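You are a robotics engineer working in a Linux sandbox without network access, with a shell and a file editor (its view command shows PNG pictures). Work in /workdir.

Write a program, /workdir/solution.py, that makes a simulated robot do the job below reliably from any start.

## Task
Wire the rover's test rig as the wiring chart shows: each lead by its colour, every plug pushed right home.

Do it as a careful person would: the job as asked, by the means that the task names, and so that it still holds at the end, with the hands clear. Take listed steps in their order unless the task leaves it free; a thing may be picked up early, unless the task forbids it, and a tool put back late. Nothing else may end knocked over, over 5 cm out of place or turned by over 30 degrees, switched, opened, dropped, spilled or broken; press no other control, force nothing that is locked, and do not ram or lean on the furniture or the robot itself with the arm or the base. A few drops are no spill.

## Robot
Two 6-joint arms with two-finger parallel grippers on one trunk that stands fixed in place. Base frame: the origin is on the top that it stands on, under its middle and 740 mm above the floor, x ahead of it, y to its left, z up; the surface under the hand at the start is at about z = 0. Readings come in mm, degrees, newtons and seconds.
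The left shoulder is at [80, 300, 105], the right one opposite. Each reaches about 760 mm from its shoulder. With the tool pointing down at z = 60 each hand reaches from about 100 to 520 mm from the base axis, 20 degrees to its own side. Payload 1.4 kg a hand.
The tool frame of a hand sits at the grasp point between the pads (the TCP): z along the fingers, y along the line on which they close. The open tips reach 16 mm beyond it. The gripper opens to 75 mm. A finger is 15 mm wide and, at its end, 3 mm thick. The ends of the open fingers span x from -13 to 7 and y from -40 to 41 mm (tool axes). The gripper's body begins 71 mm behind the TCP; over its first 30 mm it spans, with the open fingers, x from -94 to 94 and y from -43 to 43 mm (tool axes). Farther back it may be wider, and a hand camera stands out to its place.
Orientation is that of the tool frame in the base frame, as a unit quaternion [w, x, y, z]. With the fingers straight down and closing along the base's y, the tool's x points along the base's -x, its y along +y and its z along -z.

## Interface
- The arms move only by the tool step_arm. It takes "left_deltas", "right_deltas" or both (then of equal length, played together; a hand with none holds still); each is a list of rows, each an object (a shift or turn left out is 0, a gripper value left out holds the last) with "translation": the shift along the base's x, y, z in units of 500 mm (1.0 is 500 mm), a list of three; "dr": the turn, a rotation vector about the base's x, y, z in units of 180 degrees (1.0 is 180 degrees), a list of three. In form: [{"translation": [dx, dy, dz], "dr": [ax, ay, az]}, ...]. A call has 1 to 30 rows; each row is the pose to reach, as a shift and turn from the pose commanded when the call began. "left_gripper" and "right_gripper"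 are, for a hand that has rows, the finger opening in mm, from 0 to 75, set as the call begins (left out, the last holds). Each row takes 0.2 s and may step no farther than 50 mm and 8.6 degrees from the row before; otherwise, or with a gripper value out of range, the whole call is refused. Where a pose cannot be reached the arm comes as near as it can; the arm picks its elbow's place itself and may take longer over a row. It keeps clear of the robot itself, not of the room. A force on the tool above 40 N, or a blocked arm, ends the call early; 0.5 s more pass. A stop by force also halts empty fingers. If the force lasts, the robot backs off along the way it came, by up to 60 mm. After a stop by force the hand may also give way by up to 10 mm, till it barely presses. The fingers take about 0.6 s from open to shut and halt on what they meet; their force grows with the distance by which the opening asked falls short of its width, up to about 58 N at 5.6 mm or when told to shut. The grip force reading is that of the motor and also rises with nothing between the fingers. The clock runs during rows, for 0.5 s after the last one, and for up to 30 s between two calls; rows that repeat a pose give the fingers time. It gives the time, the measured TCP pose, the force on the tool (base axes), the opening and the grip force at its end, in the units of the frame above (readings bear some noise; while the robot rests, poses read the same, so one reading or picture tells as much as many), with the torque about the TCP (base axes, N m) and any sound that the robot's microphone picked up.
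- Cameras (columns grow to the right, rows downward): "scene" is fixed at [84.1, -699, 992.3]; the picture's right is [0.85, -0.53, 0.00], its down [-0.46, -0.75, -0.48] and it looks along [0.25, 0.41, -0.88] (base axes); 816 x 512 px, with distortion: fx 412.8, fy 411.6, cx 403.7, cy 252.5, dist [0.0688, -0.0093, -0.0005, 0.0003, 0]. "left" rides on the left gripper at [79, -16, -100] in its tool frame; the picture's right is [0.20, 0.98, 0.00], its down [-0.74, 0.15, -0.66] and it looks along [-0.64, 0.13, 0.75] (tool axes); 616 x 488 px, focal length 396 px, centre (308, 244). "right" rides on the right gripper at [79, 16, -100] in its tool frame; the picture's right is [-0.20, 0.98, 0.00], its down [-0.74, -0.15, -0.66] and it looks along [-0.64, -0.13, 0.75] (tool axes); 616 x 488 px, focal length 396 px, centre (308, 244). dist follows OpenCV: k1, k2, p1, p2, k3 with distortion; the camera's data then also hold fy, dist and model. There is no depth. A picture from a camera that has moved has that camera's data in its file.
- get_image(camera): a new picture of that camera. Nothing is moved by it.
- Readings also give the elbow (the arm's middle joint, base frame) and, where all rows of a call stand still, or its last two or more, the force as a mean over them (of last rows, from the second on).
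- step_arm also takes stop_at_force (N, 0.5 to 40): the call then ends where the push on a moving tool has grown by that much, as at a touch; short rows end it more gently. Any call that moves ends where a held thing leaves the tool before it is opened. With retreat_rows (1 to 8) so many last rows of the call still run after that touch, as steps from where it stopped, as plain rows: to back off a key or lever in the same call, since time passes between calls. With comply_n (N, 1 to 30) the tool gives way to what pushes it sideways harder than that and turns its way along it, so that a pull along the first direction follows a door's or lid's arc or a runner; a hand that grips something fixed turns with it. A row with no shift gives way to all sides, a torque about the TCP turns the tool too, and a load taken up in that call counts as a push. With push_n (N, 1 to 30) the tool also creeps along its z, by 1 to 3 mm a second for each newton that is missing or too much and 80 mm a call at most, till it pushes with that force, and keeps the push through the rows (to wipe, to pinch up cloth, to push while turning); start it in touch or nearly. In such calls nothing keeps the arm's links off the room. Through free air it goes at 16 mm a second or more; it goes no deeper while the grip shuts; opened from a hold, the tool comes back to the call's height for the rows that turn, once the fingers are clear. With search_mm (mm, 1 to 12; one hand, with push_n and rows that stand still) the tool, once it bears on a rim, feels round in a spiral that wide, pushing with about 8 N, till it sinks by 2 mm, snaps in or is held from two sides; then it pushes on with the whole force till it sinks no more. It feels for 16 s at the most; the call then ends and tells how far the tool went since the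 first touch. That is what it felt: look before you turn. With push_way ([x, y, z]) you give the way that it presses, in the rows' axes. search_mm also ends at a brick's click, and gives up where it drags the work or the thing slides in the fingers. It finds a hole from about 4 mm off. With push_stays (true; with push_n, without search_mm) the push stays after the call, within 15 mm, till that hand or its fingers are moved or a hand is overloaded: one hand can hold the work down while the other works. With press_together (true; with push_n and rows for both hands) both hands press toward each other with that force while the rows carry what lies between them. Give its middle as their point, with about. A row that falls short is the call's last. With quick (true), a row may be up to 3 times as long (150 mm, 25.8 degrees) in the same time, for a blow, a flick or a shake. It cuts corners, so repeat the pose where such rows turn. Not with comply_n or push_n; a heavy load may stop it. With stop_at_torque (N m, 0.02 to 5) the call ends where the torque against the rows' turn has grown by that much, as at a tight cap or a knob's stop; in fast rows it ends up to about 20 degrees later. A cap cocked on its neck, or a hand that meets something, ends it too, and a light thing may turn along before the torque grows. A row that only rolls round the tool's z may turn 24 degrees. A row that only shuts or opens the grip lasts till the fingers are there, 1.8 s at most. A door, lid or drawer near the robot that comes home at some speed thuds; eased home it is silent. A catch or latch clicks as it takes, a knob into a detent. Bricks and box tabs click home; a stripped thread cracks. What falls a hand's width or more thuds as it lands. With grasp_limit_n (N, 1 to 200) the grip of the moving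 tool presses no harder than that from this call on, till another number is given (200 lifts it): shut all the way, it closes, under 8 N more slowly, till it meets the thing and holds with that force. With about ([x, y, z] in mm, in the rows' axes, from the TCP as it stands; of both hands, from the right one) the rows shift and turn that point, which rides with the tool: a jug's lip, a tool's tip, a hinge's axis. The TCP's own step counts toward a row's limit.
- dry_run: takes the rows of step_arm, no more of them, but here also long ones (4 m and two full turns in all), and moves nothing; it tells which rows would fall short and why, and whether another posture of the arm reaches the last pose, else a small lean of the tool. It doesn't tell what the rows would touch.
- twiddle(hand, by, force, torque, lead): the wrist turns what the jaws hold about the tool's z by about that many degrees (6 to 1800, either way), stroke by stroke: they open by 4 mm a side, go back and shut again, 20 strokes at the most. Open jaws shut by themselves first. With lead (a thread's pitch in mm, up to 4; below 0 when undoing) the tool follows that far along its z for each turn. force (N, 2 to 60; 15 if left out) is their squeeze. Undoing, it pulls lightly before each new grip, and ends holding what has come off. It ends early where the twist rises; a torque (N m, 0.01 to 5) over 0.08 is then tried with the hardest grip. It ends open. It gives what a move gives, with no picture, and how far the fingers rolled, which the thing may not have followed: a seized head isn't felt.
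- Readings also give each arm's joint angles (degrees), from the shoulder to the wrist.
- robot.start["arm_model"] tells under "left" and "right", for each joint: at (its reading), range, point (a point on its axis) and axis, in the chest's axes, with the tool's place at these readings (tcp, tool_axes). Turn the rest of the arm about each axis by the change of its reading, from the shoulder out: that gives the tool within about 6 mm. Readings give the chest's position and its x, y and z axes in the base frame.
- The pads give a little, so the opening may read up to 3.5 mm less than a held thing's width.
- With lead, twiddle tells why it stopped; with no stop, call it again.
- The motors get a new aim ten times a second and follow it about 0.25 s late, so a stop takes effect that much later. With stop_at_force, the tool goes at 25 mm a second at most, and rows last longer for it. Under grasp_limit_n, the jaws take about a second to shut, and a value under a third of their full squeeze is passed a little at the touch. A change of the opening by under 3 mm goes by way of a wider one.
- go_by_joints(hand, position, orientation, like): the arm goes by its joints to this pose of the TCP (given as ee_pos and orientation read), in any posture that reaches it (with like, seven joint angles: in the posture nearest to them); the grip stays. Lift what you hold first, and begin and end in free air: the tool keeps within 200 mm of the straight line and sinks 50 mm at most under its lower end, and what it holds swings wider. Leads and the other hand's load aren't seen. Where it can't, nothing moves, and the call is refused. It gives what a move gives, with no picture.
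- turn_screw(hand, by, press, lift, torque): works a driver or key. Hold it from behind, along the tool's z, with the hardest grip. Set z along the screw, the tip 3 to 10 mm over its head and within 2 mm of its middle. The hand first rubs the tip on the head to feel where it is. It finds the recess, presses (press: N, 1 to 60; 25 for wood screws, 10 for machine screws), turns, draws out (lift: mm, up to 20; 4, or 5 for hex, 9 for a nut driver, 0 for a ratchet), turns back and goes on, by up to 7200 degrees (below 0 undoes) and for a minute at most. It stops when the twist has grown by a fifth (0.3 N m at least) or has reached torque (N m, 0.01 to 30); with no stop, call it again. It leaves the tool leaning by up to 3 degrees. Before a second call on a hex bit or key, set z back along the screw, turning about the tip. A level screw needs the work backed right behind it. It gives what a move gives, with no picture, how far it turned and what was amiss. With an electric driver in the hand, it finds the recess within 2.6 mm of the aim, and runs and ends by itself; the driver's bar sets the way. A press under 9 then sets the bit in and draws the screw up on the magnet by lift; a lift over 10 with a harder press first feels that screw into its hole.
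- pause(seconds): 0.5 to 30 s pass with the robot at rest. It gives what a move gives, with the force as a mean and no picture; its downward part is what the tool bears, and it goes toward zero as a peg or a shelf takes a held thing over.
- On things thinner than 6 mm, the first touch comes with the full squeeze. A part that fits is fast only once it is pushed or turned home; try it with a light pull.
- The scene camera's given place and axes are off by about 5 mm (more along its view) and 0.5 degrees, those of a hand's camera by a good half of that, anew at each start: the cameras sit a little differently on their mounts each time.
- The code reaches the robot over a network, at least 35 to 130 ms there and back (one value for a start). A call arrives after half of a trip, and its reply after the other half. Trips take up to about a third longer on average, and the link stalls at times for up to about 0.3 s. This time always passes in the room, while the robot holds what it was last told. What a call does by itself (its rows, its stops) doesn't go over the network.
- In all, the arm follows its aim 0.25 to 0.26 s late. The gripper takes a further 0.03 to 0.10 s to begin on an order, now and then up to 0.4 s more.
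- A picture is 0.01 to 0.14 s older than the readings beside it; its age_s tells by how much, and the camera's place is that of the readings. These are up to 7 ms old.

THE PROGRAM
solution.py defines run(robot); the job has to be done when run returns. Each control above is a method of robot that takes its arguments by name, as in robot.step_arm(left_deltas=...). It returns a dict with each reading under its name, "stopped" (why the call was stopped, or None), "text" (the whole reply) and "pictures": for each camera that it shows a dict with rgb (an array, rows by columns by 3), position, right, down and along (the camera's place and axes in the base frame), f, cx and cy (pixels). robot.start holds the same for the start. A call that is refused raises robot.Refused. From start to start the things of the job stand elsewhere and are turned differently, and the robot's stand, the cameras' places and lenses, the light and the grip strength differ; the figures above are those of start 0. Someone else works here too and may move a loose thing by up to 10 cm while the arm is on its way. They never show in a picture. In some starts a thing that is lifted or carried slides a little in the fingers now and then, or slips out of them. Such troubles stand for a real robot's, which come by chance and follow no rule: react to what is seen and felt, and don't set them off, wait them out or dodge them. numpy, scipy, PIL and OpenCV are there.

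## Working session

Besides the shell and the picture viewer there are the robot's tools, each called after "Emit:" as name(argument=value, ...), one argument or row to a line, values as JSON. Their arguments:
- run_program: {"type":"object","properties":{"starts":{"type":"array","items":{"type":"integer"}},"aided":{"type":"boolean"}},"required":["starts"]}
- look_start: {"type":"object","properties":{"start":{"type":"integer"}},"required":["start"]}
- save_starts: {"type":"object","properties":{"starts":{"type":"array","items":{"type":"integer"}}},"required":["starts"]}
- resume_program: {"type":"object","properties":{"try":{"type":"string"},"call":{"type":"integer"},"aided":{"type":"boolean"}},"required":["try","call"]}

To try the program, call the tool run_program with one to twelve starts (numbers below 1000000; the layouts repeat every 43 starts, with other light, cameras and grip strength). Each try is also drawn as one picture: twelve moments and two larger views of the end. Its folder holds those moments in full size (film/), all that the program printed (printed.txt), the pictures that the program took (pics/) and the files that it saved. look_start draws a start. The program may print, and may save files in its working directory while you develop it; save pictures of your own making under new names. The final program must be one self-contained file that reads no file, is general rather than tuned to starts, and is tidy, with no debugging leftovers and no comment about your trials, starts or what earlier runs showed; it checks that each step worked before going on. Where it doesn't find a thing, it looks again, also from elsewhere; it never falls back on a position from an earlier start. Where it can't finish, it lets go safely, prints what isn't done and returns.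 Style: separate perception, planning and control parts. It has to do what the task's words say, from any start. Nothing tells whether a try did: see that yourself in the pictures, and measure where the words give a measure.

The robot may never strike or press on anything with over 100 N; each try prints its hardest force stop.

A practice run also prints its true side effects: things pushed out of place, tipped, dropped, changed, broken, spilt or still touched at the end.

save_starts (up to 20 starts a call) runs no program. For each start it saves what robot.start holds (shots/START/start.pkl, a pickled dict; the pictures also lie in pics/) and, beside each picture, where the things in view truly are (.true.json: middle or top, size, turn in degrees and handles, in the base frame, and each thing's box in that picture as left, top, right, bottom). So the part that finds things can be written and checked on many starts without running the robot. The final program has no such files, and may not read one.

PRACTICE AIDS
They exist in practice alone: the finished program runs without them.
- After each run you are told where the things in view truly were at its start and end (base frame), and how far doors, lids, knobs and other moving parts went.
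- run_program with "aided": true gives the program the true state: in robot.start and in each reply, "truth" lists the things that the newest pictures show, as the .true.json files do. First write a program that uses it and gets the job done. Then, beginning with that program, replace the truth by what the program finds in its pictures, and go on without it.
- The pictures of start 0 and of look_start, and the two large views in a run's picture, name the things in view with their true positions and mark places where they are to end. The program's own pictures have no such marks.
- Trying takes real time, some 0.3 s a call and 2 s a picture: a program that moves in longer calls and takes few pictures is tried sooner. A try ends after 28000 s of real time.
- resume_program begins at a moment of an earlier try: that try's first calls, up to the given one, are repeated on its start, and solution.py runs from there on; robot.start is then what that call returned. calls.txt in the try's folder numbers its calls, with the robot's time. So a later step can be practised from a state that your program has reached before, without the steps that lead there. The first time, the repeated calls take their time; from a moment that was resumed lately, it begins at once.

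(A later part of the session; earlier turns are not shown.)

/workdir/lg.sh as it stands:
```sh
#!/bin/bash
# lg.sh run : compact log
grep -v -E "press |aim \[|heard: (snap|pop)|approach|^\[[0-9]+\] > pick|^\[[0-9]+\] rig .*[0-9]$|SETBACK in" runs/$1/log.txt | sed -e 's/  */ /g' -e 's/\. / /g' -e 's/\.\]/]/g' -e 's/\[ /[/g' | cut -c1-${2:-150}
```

```bash
cd /workdir && ./lg.sh 046_start1 150 | grep -v -E "search|swivel S|TURN" | sed -n 1,70p; echo ======; ./lg.sh 046_start9 150 | grep -v -E "search|swivel S" | sed -n 1,70p
```

```text
[28] chart [518 177.1 1 ] -90 {'red': (1, 5), 'green': (3, 6), 'blue': (4, 9), 'yellow': (0, 7), 'white': (2, 8)}
[58] < pick [yellow[155 679 6] rig[-418 -290] y168 d-0 s0.84 G(left t28 away)] 1s
[58] > lay_out left L(A end [-272 -3] land [-342 52]) 335
[90] sits True slant 0.8 s 14.0 x 5.5 y -0.1 sc 0.92
[123] PUSH True yellow A slant 2.3 s 14.9 x 4.8 y 0.1 sc 0.91 t179 w313 c17
[126] gap A yellow 0.25 true y0.0
[142] < pick [yellow[411 447 8] rig[-283 25] y25 d21 s0.80 G(left t14 away)] 1s
[167] sits True slant 15.7 s 13.5 x -1.1 y -0.1 sc 0.82
[193] PUSH True yellow TILT SENSOR slant 16.0 s 13.8 x -1.4 y -0.0 sc 0.81 t266 w492 c23
[196] gap TILT SENSOR yellow -0.75 true y0.0 y0.0
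[197] TWIST yellow -163 twist 61 yaws [7.0, -65.0] z (121.0, 159.0) | y121
[218] gap A yellow -1.5 true y1.0 y0.0
[234] < pick [green[348 -287 2] rig[431 209] y-167 d-0 s0.88 G(right t7 toward)] 1s
[234] > lay_down right green[348 -287 2] rig[431 209] y-167 d-0 s0.88 G(right t7 toward) green[122 5 6] rig[230 -100] y160 d-0 s0.00
[252] < pick [green[361 -135 10] rig[284 172] y-50 d-2 s0.88 G(left t28 away)] 1s
[252] > lay_out left L(D end [234 27] land [296 90]) 335
[278] sits True slant 21.4 s 16.7 x 11.5 y -0.0 sc 0.95
[304] PUSH True green D slant 21.8 s 17.0 x 11.2 y 0.1 sc 0.90 t432 w804 c30
[307] gap D green -0.25 true y1.0 y0.0 g0.0
[322] < pick [green[232 -19 6] rig[215 14] y-63 d14 s0.53 G(left t22 away)] 1s
[344] sits True slant 2.4 s 14.3 x 6.4 y -0.2 sc 0.89
[346] (not registered)
[348] (not registered)
[350] (not registered)
[352] (not registered)
[352] ** Trying again: socket RANGE SENSOR could not be made out t506 w966 c43
[354] > put_down left L(D end [234 30] land [297 91])
[362] > rearrange green[235 -30 7] rig[189 120] y-25 d16 s0.74 3
[362] > lay_out_anew green 3
[362] > unplug left green 3
[370] grip 0.1 32.4 at [182.9 156 54.5]
[370] ** Trying again: the green plug has left socket D t542 w1016 c47
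[386] (not registered)
[399] ** Trying again: neither arm reaches the green lead t587 w1072 c49
[425] ** Trying again: neither arm reaches the green lead t628 w1119 c52
[494] ** Trying again: the green lead was not found t750 w1257 c60
[521] ** Trying again: neither arm reaches the green lead t796 w1305 c62
[536] < pick [white[461 599 17] rig[-478 87] y-22 d-0 s0.71 G(left t28 away)] 1s
[536] > lay_out left L(LIGHT STRIP end [266 84] land [335 140]) 335
[561] sits True slant 6.2 s 13.9 x 8.2 y -0.4 sc 0.94
[592] PUSH True white LIGHT STRIP slant 6.6 s 14.9 x 7.5 y -0.2 sc 0.95 t904 w1484 c67
[595] gap LIGHT STRIP white 0.5 true y1.0 y0.0 w0.0 g-5.0
[599] (not registered)
[613] < pick [white[114 -49 12] rig[253 12] y-99 d4 s0.98 G(left t22 away)] 2s
[638] sits True slant 12.4 s 15.6 x 7.5 y -0.4 sc 0.91
[672] PUSH True white C slant 13.3 s 17.2 x 6.0 y -0.1 sc 0.92 t1016 w1752 c74
[675] gap C white -0.75 true y1.0 y0.0 w0.0 w0.0 g-5.0
[676] TWIST white -340 twist 89 yaws [73.0, -105.0] z (87.0, 109.0) | y121 w87 g29
[700] gap C white -0.5 true y1.0 y0.0 w0.0 w0.0 g-5.0
[726] gap C white -0.25 true y1.0 y0.0 w0.0 w0.0 g-5.0
[751] gap C white -0.75 true y1.0 y0.0 w0.0 w0.0 g-5.0
[772] gap C white 0.0 true y1.0 y0.0 w0.0 w0.0 g-5.0
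[792] gap C white -1.0 true y1.0 y0.0 w0.0 w0.0 g-5.0
[793] > push_again left white 8
[813] gap LIGHT STRIP white -0.75 true y1.0 y0.0 w0.0 w0.0 g-5.0
[814] < push_again -0.75 1s
[827] < pick [red[274 -155 6] rig[289 201] y-176 d1 s0.96 G(right t7 toward)] 1s
[827] > lay_down right red[274 -155 6] rig[289 201] y-176 d1 s0.96 G(right t7 toward) red[209 -113 6] rig[275 125] y-140 d-0 s0.00
[847] < pick [red[207 -117 9] rig[279 125] y-146 d-1 s0.84 G(left t28 away)] 1s
[847] > lay_out left L(LEFT MOTOR end [-331 67] land [-405 118]) 335
[875] sits True slant 5.2 s 14.4 x 7.0 y -0.2 sc 0.89
[906] PUSH True red LEFT MOTOR slant 6.3 s 16.0 x 5.9 y -0.0 sc 0.86 t1352 w2551 c90
[909] gap LEFT MOTOR red -1.0 true y1.0 y0.0 r0.0 w0.0 w0.0 g-5.0
[924] < pick [red[362 453 7] rig[-306 51] y30 d0 s0.79 G(left t28 away)] 1s
[951] sits True slant 11.4 s 18.7 x 5.4 y -0.0 sc 0.89
[1014] PUSH True red B slant 11.7 s 19.3 x 5.0 y 0.1 sc 0.85 t1510 w2956 c97
[1017] gap B red -1.25 true y1.0 y0.0 r0.0 r0.0 w0.0 w0.0 g-5.0
[1018] TWIST red 346 twist -27 yaws [80.0, -51.0] z (96.0, 111.0) | y100 r96 w69 g29
[1039] gap B red -1.0 true y1.0 y0.0 r0.0 r0.0 w0.0 w0.0 g-5.0
[1063] gap B red 0.0 true y1.0 y0.0 r0.0 r0.0 w0.0 w0.0 g-5.0
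======
[25] chart [533.1 -203.4 -16 ] -88 {'red': (1, 5), 'green': (3, 6), 'blue': (4, 9), 'yellow': (0, 7), 'white': (2, 8)}
[28] (not registered)
[59] < pick [yellow[379 200 -7] rig[-443 -32] y163 d-0 s0.99 G(left t7 toward)] 1s
[59] > lay_down left yellow[379 200 -7] rig[-443 -32] y163 d-0 s0.99 G(left t7 toward) yellow[265 58 6] rig[-275 -100] y140 d-0 s0.00
[75] < pick [yellow[270 51 1] rig[-269 -93] y149 d1 s0.57 G(right t28 away)] 1s
[75] > lay_out right L(A end [-270 -30] land [-347 16]) 335
[80] (not registered)
[105] (not registered)
[105] sits False slant -8.0 s 10.8 x 6.9 y 0.4 sc 0.84
[124] sits True slant 16.3 s 13.6 x 12.7 y 0.5 sc 0.91
[155] PUSH True yellow A slant 17.2 s 15.0 x 11.4 y 0.3 sc 0.97 t235 w381 c24
[158] gap A yellow 1.75 true y0.0
[159] > push_again right yellow 0
[180] gap A yellow 0.25 true y0.0
[181] < push_again 0.25 1s
[192] < pick [yellow[304 23 -5] rig[-247 -55] y50 d9 s0.72 G(right t22 away)] 1s
[215] sits True slant 6.1 s 15.2 x 8.0 y 0.5 sc 0.86
[535] PUSH True yellow TILT SENSOR slant 7.4 s 17.9 x 5.9 y 0.1 sc 0.86 t767 w1304 c45
[538] gap TILT SENSOR yellow None true y0.0 y0.0
[539] TWIST yellow -205 twist 149 yaws [65.0, -33.0] z (115.0, 152.0) | y115
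[565] gap A yellow 1.5 true y1.0 y0.0
[566] TURN yellow -120.0 twist 29 yaws [-56.0, -33.0] z (88.0, 112.0) | y88 rig moved [1.2 -0.2] 0.6 t810 w1385 c46
[590] gap A yellow 3.0 true y0.0 y0.0
[591] TURN yellow -80.0 twist -48 yaws [-132.0, -33.0] z (94.0, 119.0) | y94 rig moved [-0 0.1] 0.7 t848 w1464 c47
[602] < pick [green[503 -589 7] rig[280 317] y17 d1 s0.77 G(right t34 away)] 1s
[602] > lay_out right L(D end [228 57] land [281 125]) 335
[627] sits True slant 15.7 s 8.5 x 12.5 y 0.3 sc 0.75
[668] PUSH True green D slant 16.6 s 3.0 x 17.5 y 1.3 sc 0.56 t958 w1734 c54
[671] gap D green None true y0.0 y0.0
[678] > rearrange green[228 -403 8] rig[179 3] y-40 d-2 s0.89 3
[678] > lay_out_anew green 3
[678] > unplug right green 3
[691] grip 0.0 43.3 at [266.4 -266.3 54.9]
[691] ** Trying again: the green plug has left socket D t990 w1796 c57
[738] ** Trying again: neither arm reaches the green lead t1074 w1904 c66
[742] ** Trying again: neither arm reaches the green lead t1082 w1915 c68
[746] ** Trying again: neither arm reaches the green lead t1091 w1926 c69
[754] (not registered)
[814] (not registered)
[814] ** Trying again: the green lead was not found t1234 w2098 c84
[820] (not registered)
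[860] ** Trying again: neither arm reaches the green lead t1322 w2209 c94
[864] ** Trying again: neither arm reaches the green lead t1330 w2221 c95
[879] < pick [white[190 144 -3] rig[-333 -188] y-179 d-1 s0.85 G(left t0 toward)] 2s
[879] > lay_down left white[190 144 -3] rig[-333 -188] y-179 d-1 s0.85 G(left t0 toward) white[184 132 6] rig[-320 -190] y140 d-0 s0.00
[896] < pick [white[183 112 -7] rig[-301 -185] y157 d-1 s0.99 G(right t28 away)] 2s
[896] > lay_out right L(C end [-177 -93] land [-264 -76]) 335
[919] sits True slant 3.4 s 15.9 x 8.0 y 0.5 sc 0.89
[994] ** Trying again: the white plug would not go into socket C t1511 w2557 c110
[996] > put_down right L(C end [-179 -95] land [-266 -79])
[1017] < pick [white[228 -26 5] rig[-183 -106] y-29 d-2 s0.28 G(right t28 away)] 4s
[1017] > lay_out right L(C end [-178 -92] land [-265 -75]) 335
[1042] sits True slant 10.6 s 14.9 x 9.0 y 0.4 sc 0.90
[1075] PUSH True white C slant 11.3 s 16.3 x 7.9 y 0.3 sc 0.93 t1630 w2821 c120
[1078] gap C white -0.5 true y0.0 y0.0 w0.0
[1095] < pick [white[258 -74 7] rig[-144 -63] y60 d4 s1.00 G(right t14 away)] 2s
[1120] sits True slant -3.8 s 8.0 x 8.4 y 0.6 sc 0.78
[1134] (not registered)
[1196] (not registered)
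[1199] ** Trying again: the white plug would not go into socket LIGHT STRIP t1806 w3257 c142
[1201] > put_down right L(C end [-175 -92] land [-262 -75])
[1207] ** Not done, since dev cap Still to be wired: white, red, blue, green t1822 w3290 c143
```

```bash
cd /workdir && ./lg.sh 046_start28 150 | grep -v -E "search|swivel S" | sed -n 1,90p; cat dev/rigmv.py
```

```text
[28] chart [500.1 161.2 -1 ] -90 {'red': (1, 5), 'green': (3, 6), 'blue': (4, 9), 'yellow': (0, 7), 'white': (2, 8)}
[37] (not registered)
[61] < pick [yellow[427 533 7] rig[-333 89] y-1 d-1 s0.88 G(left t28 away)] 1s
[61] > lay_out left L(A end [-271 24] land [-333 86]) 335
[91] sits True slant -3.6 s 8.5 x 6.9 y -0.3 sc 0.93
[117] PUSH True yellow A slant -2.9 s 11.1 x 5.6 y 0.1 sc 0.83 t176 w279 c18
[120] gap A yellow 0.0 true y0.0
[136] < pick [yellow[366 493 8] rig[-281 40] y36 d19 s0.83 G(left t14 away)] 1s
[158] sits True slant 5.1 s 13.1 x 7.2 y -0.2 sc 0.95
[190] PUSH True yellow TILT SENSOR slant 6.2 s 14.8 x 5.9 y 0.0 sc 0.88 t279 w486 c24
[193] gap TILT SENSOR yellow 0.5 true y0.0 y0.0
[194] TWIST yellow -160 twist 62 yaws [51.0, -94.0] z (131.0, 175.0) | y131
[220] gap A yellow -0.75 true y1.0 y1.0
[221] TURN yellow -120.0 twist -48 yaws [50.0, 159.0] z (127.0, 167.0) | y127 rig moved [-0.9 0.8] 0.3 t325 w583 c26
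[233] < pick [green[369 -307 3] rig[502 204] y-161 d-0 s0.88 G(right t7 toward)] 1s
[233] > lay_down right green[369 -307 3] rig[502 204] y-161 d-0 s0.88 G(right t7 toward) green[152 -77 6] rig[320 -55] y-160 d-0 s0.00
[251] < pick [green[144 -84 4] rig[329 -61] y-162 d2 s0.50 G(left t28 away)] 1s
[251] > lay_out left L(D end [236 -1] land [306 54]) 335
[278] sits True slant 15.5 s 15.9 x 7.1 y -0.1 sc 0.91
[306] PUSH True green D slant 16.0 s 16.6 x 6.4 y 0.0 sc 0.91 t458 w840 c32
[309] gap D green 0.0 true y1.0 y1.0 g0.0
[326] < pick [green[236 19 8] rig[209 12] y-55 d6 s0.74 G(left t22 away)] 1s
[350] sits True slant 1.0 s 11.5 x 6.9 y -0.2 sc 0.85
[377] PUSH True green RANGE SENSOR slant 2.6 s 13.0 x 5.8 y 0.1 sc 0.93 t557 w1054 c37
[380] gap RANGE SENSOR green 0.25 true y1.0 y1.0 g0.0 g0.0
[381] TWIST green 191 twist -159 yaws [53.0, -128.0] z (94.0, 118.0) | y109 g94
[404] gap D green -0.25 true y1.0 y1.0 g0.0
[405] TURN green 120.0 twist nan yaws [170.0] z (91.0, 119.0) | y111 g91 rig moved [-0.7 -1 ] 0.0 t601 w1163 c39
[429] gap D green -0.25 true y1.0 y1.0 g0.0 g0.0
[430] TURN green 70.0 twist 28 yaws [-122.0, -127.0] z (95.0, 124.0) | y113 g95 rig moved [-0.1 0 ] -0.1 t637 w1235 c40
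[443] < pick [white[323 584 10] rig[-363 -4] y-175 d-0 s0.61 G(left t0 toward)] 1s
[443] > lay_down left white[323 584 10] rig[-363 -4] y-175 d-0 s0.61 G(left t0 toward) white[213 514 6] rig[-275 -100] y-160 d-0 s0.00
[461] < pick [white[494 594 8] rig[-404 162] y14 d-0 s0.94 G(left t28 away)] 1s
[461] > lay_out left L(C end [186 -73] land [271 -46]) 335
[491] sits True slant 15.2 s 13.0 x 12.1 y -0.3 sc 0.97
[520] PUSH True white C slant 16.0 s 14.6 x 10.7 y -0.0 sc 0.95 t776 w1503 c45
[523] gap C white -0.25 true y1.0 y1.0 w0.0 g0.0 g0.0
[538] ** Trying again: the left arm was stopped: out of reach t806 w1552 c55
[554] ** Trying again: the left arm was stopped: out of reach t835 w1594 c63
[566] > rearrange white[33 183 12] rig[82 -218] y176 d14 s0.77 2
[570] ** Trying again: the left arm was stopped: out of reach t865 w1639 c72
[584] > lay_out_anew white 2
[584] > unplug left white 2
[600] < unplug white[1 0 10] rig[268 -218] y0 d-78 s1.00 1s
[600] > lay_out left L(C end [186 -74] land [271 -47]) 255
[631] PUSH True white C slant 11.1 s 14.8 x 1.6 y 0.0 sc 0.81 t962 w1878 c82
[634] gap C white -0.5 true y1.0 y1.0 w0.0 g0.0 g0.0
[647] < pick [white[155 46 8] rig[195 -74] y-92 d3 s0.99 G(left t28 away)] 2s
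[674] sits True slant 16.2 s 14.2 x 11.1 y -0.3 sc 0.96
[700] PUSH True white LIGHT STRIP slant 17.0 s 15.7 x 9.7 y -0.0 sc 0.96 t1062 w2137 c90
[703] gap LIGHT STRIP white -0.25 true y1.0 y1.0 w0.0 w0.0 g0.0
[704] TWIST white 49 twist 39 yaws [38.0, -95.0] z (116.0, 143.0) | y111 w116 g84
[723] gap C white -0.5 true y1.0 y1.0 w0.0 w0.0 g0.0 g0.0
[724] TURN white 50.0 twist 87 yaws [38.0, -46.0] z (121.0, 155.0) | y111 w121 g83 rig moved [-0.3 -0.2] -0.0 t1098 w2248 c91
[736] < pick [red[259 -98 5] rig[319 54] y176 d0 s0.95 G(right t7 toward)] 1s
[736] > lay_down right red[259 -98 5] rig[319 54] y176 d0 s0.95 G(right t7 toward) red[123 17 6] rig[230 -100] y160 d-0 s0.00
[756] < pick [red[396 -80 9] rig[277 186] y-21 d-0 s0.73 G(left t28 away)] 1s
[756] > lay_out left L(LEFT MOTOR end [-318 7] land [-403 34]) 335
[785] sits True slant 15.3 s 15.7 x 9.8 y -0.2 sc 0.89
[817] PUSH True red LEFT MOTOR slant 15.4 s 16.3 x 9.3 y -0.2 sc 0.92 t1248 w2556 c98
[820] gap LEFT MOTOR red 0.25 true y1.0 y1.0 r0.0 w0.0 w0.0 g0.0 g0.0
[835] < pick [red[320 554 10] rig[-334 -0] y75 d20 s0.73 G(left t22 away)] 1s
[857] sits True slant 8.3 s 12.5 x 4.5 y -0.1 sc 0.83
[859] (not registered)
[861] (not registered)
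[863] (not registered)
[865] (not registered)
[865] ** Trying again: socket B could not be made out t1325 w2790 c112
[867] > put_down left L(LEFT MOTOR end [-318 7] land [-403 34])
[873] (not registered)
[875] (not registered)
[877] (not registered)
[879] (not registered)
[900] < pick [red[237 452 4] rig[-219 -65] y-21 d-1 s0.88 G(left t28 away)] 1s
[926] (not registered)
[926] sits False slant -24.2 s 9.6 x 4.2 y -0.2 sc 0.43
[947] (not registered)
[947] sits False slant -24.5 s 8.8 x 4.4 y -0.4 sc 0.47
[968] (not registered)
[968] sits False slant -23.9 s 8.6 x 4.4 y -0.5 sc 0.46
[968] ** Trying again: the red plug sits badly in the fingers t1493 w3157 c133
[970] > put_down left L(LEFT MOTOR end [-318 7] land [-403 34])
[976] (not registered)
[978] (not registered)
[980] (not registered)
[982] (not registered)
[1001] < pick [red[241 448 5] rig[-216 -59] y14 d1 s0.85 G(left t28 away)] 1s
[1024] (not registered)
[1024] sits False slant 54.3 s 14.5 x 6.8 y 1.4 sc 0.45
[1044] (not registered)
import glob,pickle,sys,numpy as np
for run in sorted(glob.glob('/workdir/runs/%s_start*'%sys.argv[1])):
    last=None; out=[]; lc=0
    for f in sorted(glob.glob(run+'/views/*.pkl')):
        d=pickle.load(open(f,'rb')); T=next((t for t in d['truth'] if t['name']=='test rig'),None)
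        if T is None: continue
        p=np.r_[T['centre'][:2],T['yaw']]
        if last is not None and np.abs((p-last)*[1,1,2.5]).max()>=5: out.append(f"{lc}-{d['call']}({d['who'][-2]}) {(p-last).astype(int).tolist()}")
        last=p; lc=d['call']
    print(run[-7:],'; '.join(out))
```

```bash
cd /workdir && for b in 043 044 046; do echo "== $b"; python3 dev/rigmv.py $b | cut -c1-330; done; cat dev/vs.py dev/top.py; ls runs | tail -50 | tr '\n' ' '
```

```text
== 043
start12 
start13 756-758(il) [15, -26, 3]; 758-760(il) [36, -48, 6]; 760-762(il) [-11, -24, 9]; 764-772(find_rig_again) [-14, 2, -5]; 778-789(swivel) [-36, -55, -12]; 789-800(find_rig_again) [-13, 15, -6]
start14 
start15 831-841(swivel) [-57, -72, -18]; 841-851(find_rig_again) [-10, 12, 5]; 859-870(swivel) [-95, -128, -9]; 870-882(find_rig_again) [11, 51, 7]; 886-909(find_rig_again) [-16, -5, 8]
start16 
start17 731-744(swivel) [-65, -52, -19]
start18 956-995(il) [-29, -10, -10]
start19 
start20 548-559(swivel) [-2, -10, 2]
start21 726-747(find_rig_again) [-11, 2, 3]
start22 
start26 328-347(il) [-10, -3, -4]; 347-349(il) [-31, 12, -9]; 349-351(il) [-27, 31, -8]; 351-353(il) [-22, 24, -9]; 355-368(view_of) [-2, 21, 8]
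== 044
_start1 
start12 
start13 
start15 
start16 
start17 132-154(il) [-9, 2, 1]
start19 910-912(view_of) [-14, -39, -5]; 1567-1588(il) [77, 24, 27]
start22 1321-1334(find_rig_again) [-30, -27, -12]; 1338-1340(view_of) [12, -66, 14]; 1344-1357(find_rig_again) [-4, 3, -2]; 1357-1359(view_of) [-8, -20, 3]
start26 152-179(il) [-10, 1, 2]; 647-678(il) [-24, 2, 8]; 1150-1153(push_again) [-5, 0, -2]
_start3 539-565(il) [-21, -6, -7]
start37 1051-1075(find_rig_again) [-83, 12, 13]
_start6 
== 046
_start1 199-218(g) [-6, 4, 1]; 344-346(il) [-89, -9, -5]
start13 
start15 
start16 
start19 
start21 
start22 227-247(g) [-24, 1, 6]; 247-250(turn) [-17, 23, -2]; 990-1013(find_rig_again) [-11, 5, 4]
start28 196-220(g) [-5, 2, 1]; 857-859(il) [-69, -6, 25]; 865-873(find_rig_again) [-4, -2, 2]
start29 
start37 
_start6 190-209(il) [-12, 3, 2]
_start9 1122-1134(il) [4, -1, 2]
# vs.py cols scale gain run:call ... : montage of chosen views
exec(open('/workdir/dev/lib.py').read())
cols,k,g=int(sys.argv[1]),float(sys.argv[2]),float(sys.argv[3]); ims=[]
for a in sys.argv[4:]:
    v=V(a); im=cv2.resize(bgr(v,g),None,fx=k,fy=k,interpolation=cv2.INTER_AREA); cv2.putText(im,f"{a} {v.d['call']} {v.side[0]} {v.d['who'][-2]}",(4,12),0,.42,(0,255,255),1); ims.append(im)
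mont(ims,cols,'/workdir/v/m.png')
# top.py cols half scale run:call:socket ... : top views round a socket (u right, v up)
exec(open('/workdir/dev/lib.py').read())
cols,h,k=int(sys.argv[1]),int(sys.argv[2]),float(sys.argv[3]); ims=[]
for a in sys.argv[4:]:
    r,c,s=a.split(':'); v=V(r+':'+c); cal=Calibration(); cal.state=v.d['state'].copy(); S=SOCKETS[int(s)]
    g=grid(np.arange(-h,h,1/k),np.arange(h,-h,-1/k)); pts=v.rig.at(S+UP*1.6+g)
    im=np.dstack([v.sample(np.ascontiguousarray(v.rgb[:,:,i]).astype('f4'),pts) for i in (2,1,0)]); im=np.ascontiguousarray(np.clip(im*1.3,0,255).astype('u1'))
    cv2.circle(im,(int(h*k),int(h*k)),int(6*k),(255,0,255),1); cv2.putText(im,f"{a} {v.d['call']} {v.d['who'][-3]}",(4,12),0,.42,(0,255,255),1); ims.append(im)
mont(ims,cols,'/workdir/v/m.png')
040_start12 042_start0 042_start1 042_start10 042_start11 042_start2 042_start3 042_start4 042_start5 042_start6 042_start7 042_start8 042_start9 043_start12 043_start13 043_start14 043_start15 043_start16 043_start17 043_start18 043_start19 043_start20 043_start21 043_start22 043_start26 044_start1 044_start12 044_start13 044_start15 044_start16 044_start17 044_start19 044_start22 044_start26 044_start3 044_start37 044_start6 045_start12 046_start1 046_start13 046_start15 046_start16 046_start19 046_start21 046_start22 046_start28 046_start29 046_start37 046_start6 046_start9 
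```

```bash
cd /workdir && cat src/60_arm.py src/70_scout.py
```

```text
# ======================================================================================
# Control: the arms
# ======================================================================================

class Setback(Exception):
    """A step that did not work out; the job looks again and tries anew."""


class Snag(Setback):
    """The held lead has caught on the hand, and would drag the rig along."""


class GiveUp(Exception):
    """Something without which the job cannot go on."""


class Link:
    """The robot, with its latest readings and the sounds heard so far."""

    def __init__(self, robot):
        self.robot = robot
        self.reply = robot.start
        self.sounds = []

    def call(self, control, **arguments):
        try:
            reply = getattr(self.robot, control)(**arguments)
        except self.robot.Refused as refusal:
            raise Setback(f"a call was refused: {refusal}") from refusal
        self.sounds += [line for line in reply.get("text", "").splitlines() if "heard" in line]
        if control != "get_image":
            self.reply = reply
        return reply

    def count(self, sound):
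        return sum(line.count(sound) for line in self.sounds)


class Arm:
    """Moves one arm through true poses, leading each joint by the lag that its friction causes."""

    LAG = vec(0.4, 0.9, 0.95, 1.0, 0.9, 0.75)
    ROW_SHIFT, ROW_TURN, ROWS = 40, 7.5, 30

    def __init__(self, link, side, calibration):
        self.link, self.side, self.calibration = link, side, calibration
        start = link.robot.start
        self.given_mount = tool_reading(start, side).inverse() @ camera_reading(start["pictures"][side])
        self.mount = self.given_mount
        self.command = self.joints
        self.yield_here()

    @property
    def joints(self):
        return inverse(self.side, tool_reading(self.link.reply, self.side))

    @property
    def pose(self):
        return self.calibration.tool(self.side, self.joints)

    @property
    def opening(self):
        return self.link.reply[self.side + "_gripper_width"]

    @property
    def squeeze(self):
        return self.link.reply[self.side + "_finger_force"]

    def joints_for(self, pose):
        q = self.calibration.joints(self.side, pose)
        if q is None:
            raise Setback("a pose is out of reach")
        return q

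    def look(self):
        picture = self.link.call("get_image", camera=self.side)["pictures"][self.side]
        joints = inverse(self.side, camera_reading(picture) @ self.given_mount.inverse())
        view = View(picture, self.side, joints, self.mount, self.opening)
        view.tool = self.calibration.tool(self.side, joints)
        return view

    def yield_here(self):
        """Make the pose that the arm is in the commanded one."""
        reply, here = self.link.reply, self.joints
        with suppress(Setback):
            self.link.call("go_by_joints", hand=self.side, position=list(reply[self.side + "_ee_pos"]),
                           orientation=list(reply[self.side + "_orientation"]))
            self.command = here

    def play(self, commands, opening=None, **options):
        """Send joint commands, a row for each at the least."""
        rows = []
        commands = [np.clip(command, JOINT_MIN + 1, JOINT_MAX - 1) for command in commands]
        for start, end in zip([self.command] + commands, commands):
            rows += self._rows_between(start, end)
        for first in range(0, len(rows), self.ROWS):
            batch = rows[first:first + self.ROWS]
            arguments = {self.side + "_deltas": self._deltas(batch), **options}
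            if opening is not None:
                arguments[self.side + "_gripper"] = opening
            reply = self.link.call("step_arm", **arguments)
            self.command = self.joints if reply["stopped"] else batch[-1]
            if reply["stopped"] or "out of reach" in reply["text"]:
                self.yield_here()
                raise Setback(f"the {self.side} arm was stopped: {reply['stopped'] or 'out of reach'}")

    def rest(self, rows=2, opening=None, **options):
        self.play([self.command] * rows, opening, **options)

    def follow(self, targets, load=0., **options):
        """Go through joint readings, with a `load` added to the commands."""
        q = self.joints
        lead = np.clip(self.command - q, -self.LAG, self.LAG)
        commands = []
        for target in targets:
            moved = np.abs(target - q) > 0.08
            lead = np.where(moved, self.LAG * np.sign(target - q), lead)
            q = np.where(moved, target, q)
            commands.append(target + lead + load)
        self.play(commands + commands[-1:] * 2, **options)

    def line(self, goal, about=ORIGIN, step=25, **options):
        """Go straight, by `step` a row."""
        start = self.pose
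        count = 1 + int(max(norm(goal.at(about) - start.at(about)) / step, norm(turn_of(goal.R @ start.R.T)) / 6))
        self.follow([self.joints_for(start.towards(goal, (i + 1) / count, about)) for i in range(count)], **options)

    def settle(self, goal, about=ORIGIN, within=1.2):
        """Take out what the last move fell short by."""
        target = self.joints_for(goal)
        for _ in range(3):
            if norm(self.pose.at(about) - goal.at(about)) < within:
                return
            miss = target - self.joints
            taut = (self.command - self.joints) * np.sign(miss) > 0.5 * self.LAG
            command = np.where(taut, self.command + miss, target + 0.8 * self.LAG * np.sign(miss))
            self.play([np.where(np.abs(miss) < 0.1, self.command, command)] * 2)

    def loading(self, point, force):
        """The command beyond the joints' readings that presses a point of the tool on with this force."""
        torque = np.degrees(jacobian(self.side, self.joints, point)).T @ force / 1000
        return np.degrees(torque / STIFFNESS)

    def press(self, point, way, axes):
        """Push a point of the tool along a way, harder and harder, till the caller has had enough.

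        After each step, this yields its force and how far the point went in it.
        """
        start, gone = self.pose.at(point), 0.
        for force in (3, 7, 11, 15, 19):
            goal = Pose.placing(point, start + way * (gone + 2.5), axes)
            self.follow([self.joints_for(goal)], load=self.loading(point, way * force))
            before, gone = gone, (self.pose.at(point) - start) @ way
            yield force, gone - before

    def relax(self):
        self.play([self.joints] * 2)

    def open(self, opening):
        self.rest(3, opening, grasp_limit_n=200)

    def grip_firmly(self):
        self.rest(4, 0, grasp_limit_n=200)

    def grip_gently(self):
        """Close slowly on something that stands fast, and only then grip it firmly."""
        self.rest(8, 0, grasp_limit_n=6)
        self.grip_firmly()

    def grip_lightly(self):
        """Ease a firm grip, so that a plug can swivel between the pads."""
        for _ in range(4):
            self.rest(3, grasp_limit_n=1)
            if self.squeeze < 7.5:
                return
            self.grip_firmly()
        raise Setback("the grip would not ease")

    @property
    def holds_plug(self):
        return 9 < self.opening < 12.8

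    def _rows_between(self, start, end):
        count = 1
        while True:
            joints = [start + (end - start) * i / count for i in range(count + 1)]
            poses = [forward(self.side, q) for q in joints]
            worst = max(max(norm(b.p - a.p) / self.ROW_SHIFT, norm(turn_of(b.R @ a.R.T)) / self.ROW_TURN)
                        for a, b in zip(poses, poses[1:]))
            if worst <= 1:
                return joints[1:]
            count = int(count * worst) + 1

    def _deltas(self, rows):
        start = forward(self.side, self.command)
        return [{"translation": list((pose.p - start.p) / 500), "dr": list(turn_of(pose.R @ start.R.T) / 180)}
                for pose in (forward(self.side, q) for q in rows)]


# ======================================================================================
# Control: looking about
# ======================================================================================

class Scout:
    """Moves the hand cameras about, and keeps the room and the calibration up to date with what they see."""

    def __init__(self, arms, room, planner):
        self.arms, self.room, self.planner = arms, room, planner
        self.calibration = room.calibration
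        self.marks = RigMarks()
        self.worker = None

    def travel(self, arm, pose, opening=None):
        """Take an empty hand to a pose, with the other arm out of its way."""
        for other in self.arms.values():
            if other is not arm:
                self.park(other)
        arm.follow(self.planner.route(arm.side, arm.joints, arm.joints_for(pose)), opening=opening)

    def visit(self, arm, pose):
        """Take a wide open hand to a pose for a picture; tell whether it got there."""
        try:
            self.travel(arm, pose, 75)
        except Setback:
            return False
        return True

    def park(self, arm):
        goal = self.planner.aloft(np.zeros(6))
        if np.abs(arm.joints - goal).max() > 4:
            arm.follow(self.planner.route(arm.side, arm.joints, goal))

    def look(self, arm):
        view = arm.look()
        self.register(view)
        return view

    def register(self, view):
        """Correct a view's pose by the rig's marks in it, also if the rig has been moved; tell whether it worked."""
        expected = (view.sample(view.clear, self.room.rig.at(MARKS[None])) > 0.9).sum()
        for reach, least in ((8, 3), (35, 5), (130, 6), (8, 1)):
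            if expected >= (3 if reach < 20 else 10) and self._take_marks(view, reach, least):
                return reach < 20 or self._take_marks(view, 8, 3)
        return False

    def _take_marks(self, view, reach, least):
        marks, pixels = self.marks.find(view, self.room.rig, reach)
        taken = len(marks) >= least and (self.calibration.update(view, marks, pixels) or (
            len(marks) >= 6 and self.calibration.update(view, marks, pixels, rig_moved=True)))
        view.tool = self.calibration.tool(view.side, view.joints)
        return taken

    def measure_cameras(self):
        """Find each camera's place on its hand, from a picture that shows the fingertips against the table."""
        for arm in self.arms.values():
            arm.open(75)
            mount = measure_mount(arm.look())
            for turn, reach in ((0, 170), (-35, 170), (35, 170), (60, 200), (20, 260)):
                if mount is not None:
                    break
                facing = MIRROR[arm.side] * turn
                self.visit(arm, Pose(FOOT[arm.side] + level(facing) * reach + UP * 135, hand_axes(facing, 0)))
                mount = measure_mount(arm.look())
            arm.mount = mount or arm.mount

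    def find_rig(self):
        """Look over the table between the arms till the sockets show."""
        for (turn, reach, tilt), side in product(((25, 215, 8), (5, 260, 10), (50, 250, 10), (25, 150, 0),
                                                  (30, 320, 15), (-20, 230, 8)), reversed(SIDES)):
            arm, facing = self.arms[side], MIRROR[side] * turn
            self.calibration.guess_rig(Pose(FOOT[side] + level(facing) * (reach + 15), rot_z(-90)))
            self.visit(arm, Pose(FOOT[side] + level(facing) * reach + UP * (140 + tilt), hand_axes(facing, tilt)))
            view = arm.look()
            if all(self._take_marks(view, within, 6) for within in (150, 35, 8)):
                self.marks.learn(view, self.room.rig)
                self.worker = min(self.arms.values(), key=lambda a: norm(FOOT[a.side] - self.room.rig.p))
                return
        raise GiveUp("the rig was not found")

    def rig_views(self, stations, tilt=0):
        """The worker's registered pictures of the rig; a station is a spot on it, a distance and a turn."""
        worker = self.worker
        for u, v, distance, turn in stations:
            rig = self.room.rig
            pose = self.planner.viewpoint(worker.side, worker.mount, rig.at(vec(u, v, TOP + 5)), distance,
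                                          heading(rig.R[:, 1]) + turn, tilt)
            if pose is not None and self.visit(worker, pose):
                view = worker.look()
                if self.register(view):
                    yield view

    def calibrate(self):
        for view in self.rig_views(((0, 20, 220, 0), (-75, 45, 175, 25), (75, 45, 175, -25), (0, 30, 170, -50),
                                    (0, 30, 170, 50))):
            self.marks.learn(view, self.room.rig)

    def find_rig_again(self):
        next(self.rig_views(((0, 30, 250, 0), (-40, 30, 290, 30), (40, 30, 290, -30), (0, 30, 340, 0)), 10), None)

    def seated_gaps(self):
        """How far each seated plug stands proud of its socket; None for one that is not made out."""
        evidence = {socket: [] for socket in self.room.seated}
        for view in self.rig_views(((-70, 30, 200, 15), (-30, 50, 200, -25), (0, 20, 200, 0), (30, 50, 200, 25),
                                    (70, 30, 200, -15)), 20):
            for socket, colour in self.room.seated.items():
                evidence[socket].append(gap_evidence(view, colour, self.room.rig.at(SOCKETS[socket])))
        return {socket: standing_gap(seen) for socket, seen in evidence.items()}

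    def gap_seen(self, arm, socket):
        """How far a plug stands proud, as the camera sees it from where it is; None if it is not made out."""
        view = arm.look()
        if not self.register(view):
            return None
        return standing_gap([gap_evidence(view, self.room.seated[socket], self.room.rig.at(SOCKETS[socket]))])

    def calibrate_helper(self):
        helper = next(arm for arm in self.arms.values() if arm is not self.worker)
        for u, distance in ((50, 220), (20, 290)):
            spot = self.room.rig.at(vec(u * MIRROR[helper.side], 35, TOP + 5))
            pose = self.planner.viewpoint(helper.side, helper.mount, spot, distance)
            if pose is not None and self.visit(helper, pose):
                self.look(helper)

    def read_chart(self):
        """Look at the chart from one place after another till the colour of each of its dots has been seen twice."""
        arm, votes = self.worker, np.zeros((len(CHART_DOTS), len(COLOURS)))
        for distance, turn in product((380, 440, 320), (0, -15, 15, -30, 30)):
            chart = self.room.chart or self.room.likely_chart
            pose = self.planner.viewpoint(arm.side, arm.mount, chart.at(vec(0, -45, 150)), distance,
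                                          heading(chart.R[:, 1]) + turn, 50)
            if pose is None or not self.visit(arm, pose):
                continue
            view = self.look(arm)
            chart = find_chart(view, self.room.likely_chart)
            seen = dot_votes(view, chart)
            if seen is not None:
                self.room.chart, votes = chart, votes + seen
            if wiring_of(votes, 2):
                break
        wiring = wiring_of(votes, 1)
        if wiring is None:
            raise GiveUp("the chart could not be read")
        return wiring

    def sight_plugs(self, view, colour):
        """Note the loose plugs of a colour that a picture shows, and forget those that it should show and does not."""
        tethered = self.room.anchor(colour) is not None
        found = [plug for plug in find_plugs(view, colour, self.room.is_open, tethered)
                 if self.room.in_sight(view.camera.p, plug.middle) and self.room.trouble(plug) < 3]
        kept = [plug for plug in self.room.plugs[colour]
                if all(norm(plug.middle - new.middle) > 45 for new in found)
                and not (shows(view, plug) and norm(plug.middle - view.camera.p) < 300)]
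        self.room.plugs[colour] = sorted(found + kept, key=lambda plug: -plug.score)[:1 if tethered else 2]
        return found

    def search(self, colours, spots, distance=290):
        """Look at one spot after another till each colour is found; a lead is followed from one end to the other."""
        seen = np.full((1, 3), np.inf)
        while True:
            known = [self.room.plugs[colour] for colour in colours]
            far_ends = [ends[0].point(GRIP_SPOT + LEAD_LENGTH) for ends in known
                        if len(ends) == 1 and self.room.anchor(ends[0].colour) is None]
            spot = next((spot for spot in far_ends + ([] if all(known) else spots) if spot[0] > 20
                         and self.room.is_open(spot) and np.linalg.norm((seen - spot)[:, :2], axis=1).min() > 25), None)
            if spot is None:
                return
            seen = np.vstack([seen, spot])
            view = self.view_of(spot, distance)
            if view is not None:
                seen = np.vstack([seen, self._covered(view)])
                for colour in colours:
                    self.sight_plugs(view, colour)

    def view_of(self, spot, distance):
        """A picture of a spot by the handier arm; None if neither gets one."""
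        for arm in sorted(self.arms.values(), key=lambda a: norm(FOOT[a.side] - spot) - 120 * (a is self.worker)):
            pose = self.planner.viewpoint(arm.side, arm.mount, spot, distance)
            if pose is not None and self.visit(arm, pose):
                return self.look(arm)
        return None

    @staticmethod
    def _covered(view):
        """Spots on the table that a picture shows well, with room round them."""
        spots = grid(np.arange(0, ROOM_BACK, 30), np.arange(-900, 901, 30), BODY_RADIUS).reshape(-1, 3)
        around = spots[:, None] + np.array([level(yaw) * 62 for yaw in range(0, 360, 45)])
        near = np.linalg.norm(spots - view.camera.p, axis=1) < 410
        return spots[near & (view.sample(view.clear, around).min(axis=1) > 0.5)]

    def tether_spots(self, socket, likely):
        """Spots where the free end of a seated lead may lie, the likeliest first."""
        anchor = self.room.rig.at(SOCKETS[socket] * vec(1, 1, 0))
        spots = [anchor + level(yaw) * TETHER + UP * 15 for yaw in range(0, 360, 15)]
        return sorted(spots, key=lambda spot: norm(spot - likely))[:11]

    def table_spots(self):
        """Spots all over the table, those beside the rig first."""
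        middle = self.room.rig.p[1]
        rounds = (((330, 460), (400,)), ((330, 460), (540, 260)), ((230, 560), (400, 260, 540)),
                  ((330, 460, 560, 230), (130, 660)), ((0, 120), (150, 260, 400, 540)))
        return [vec(x, middle + wing * aside, BODY_RADIUS)
                for asides, xs in rounds for wing in (-1, 1) for aside in asides for x in xs]
```

```bash
cd /workdir && OMP_NUM_THREADS=1 python3 dev/vs.py 4 0.75 1.2 46/1:325 46/1:344 46/1:346 46/1:348 46/28:838 46/28:857 46/28:859 46/28:861 46/22:224 46/22:227 46/22:247 46/22:250
```

```text
(no output)
```

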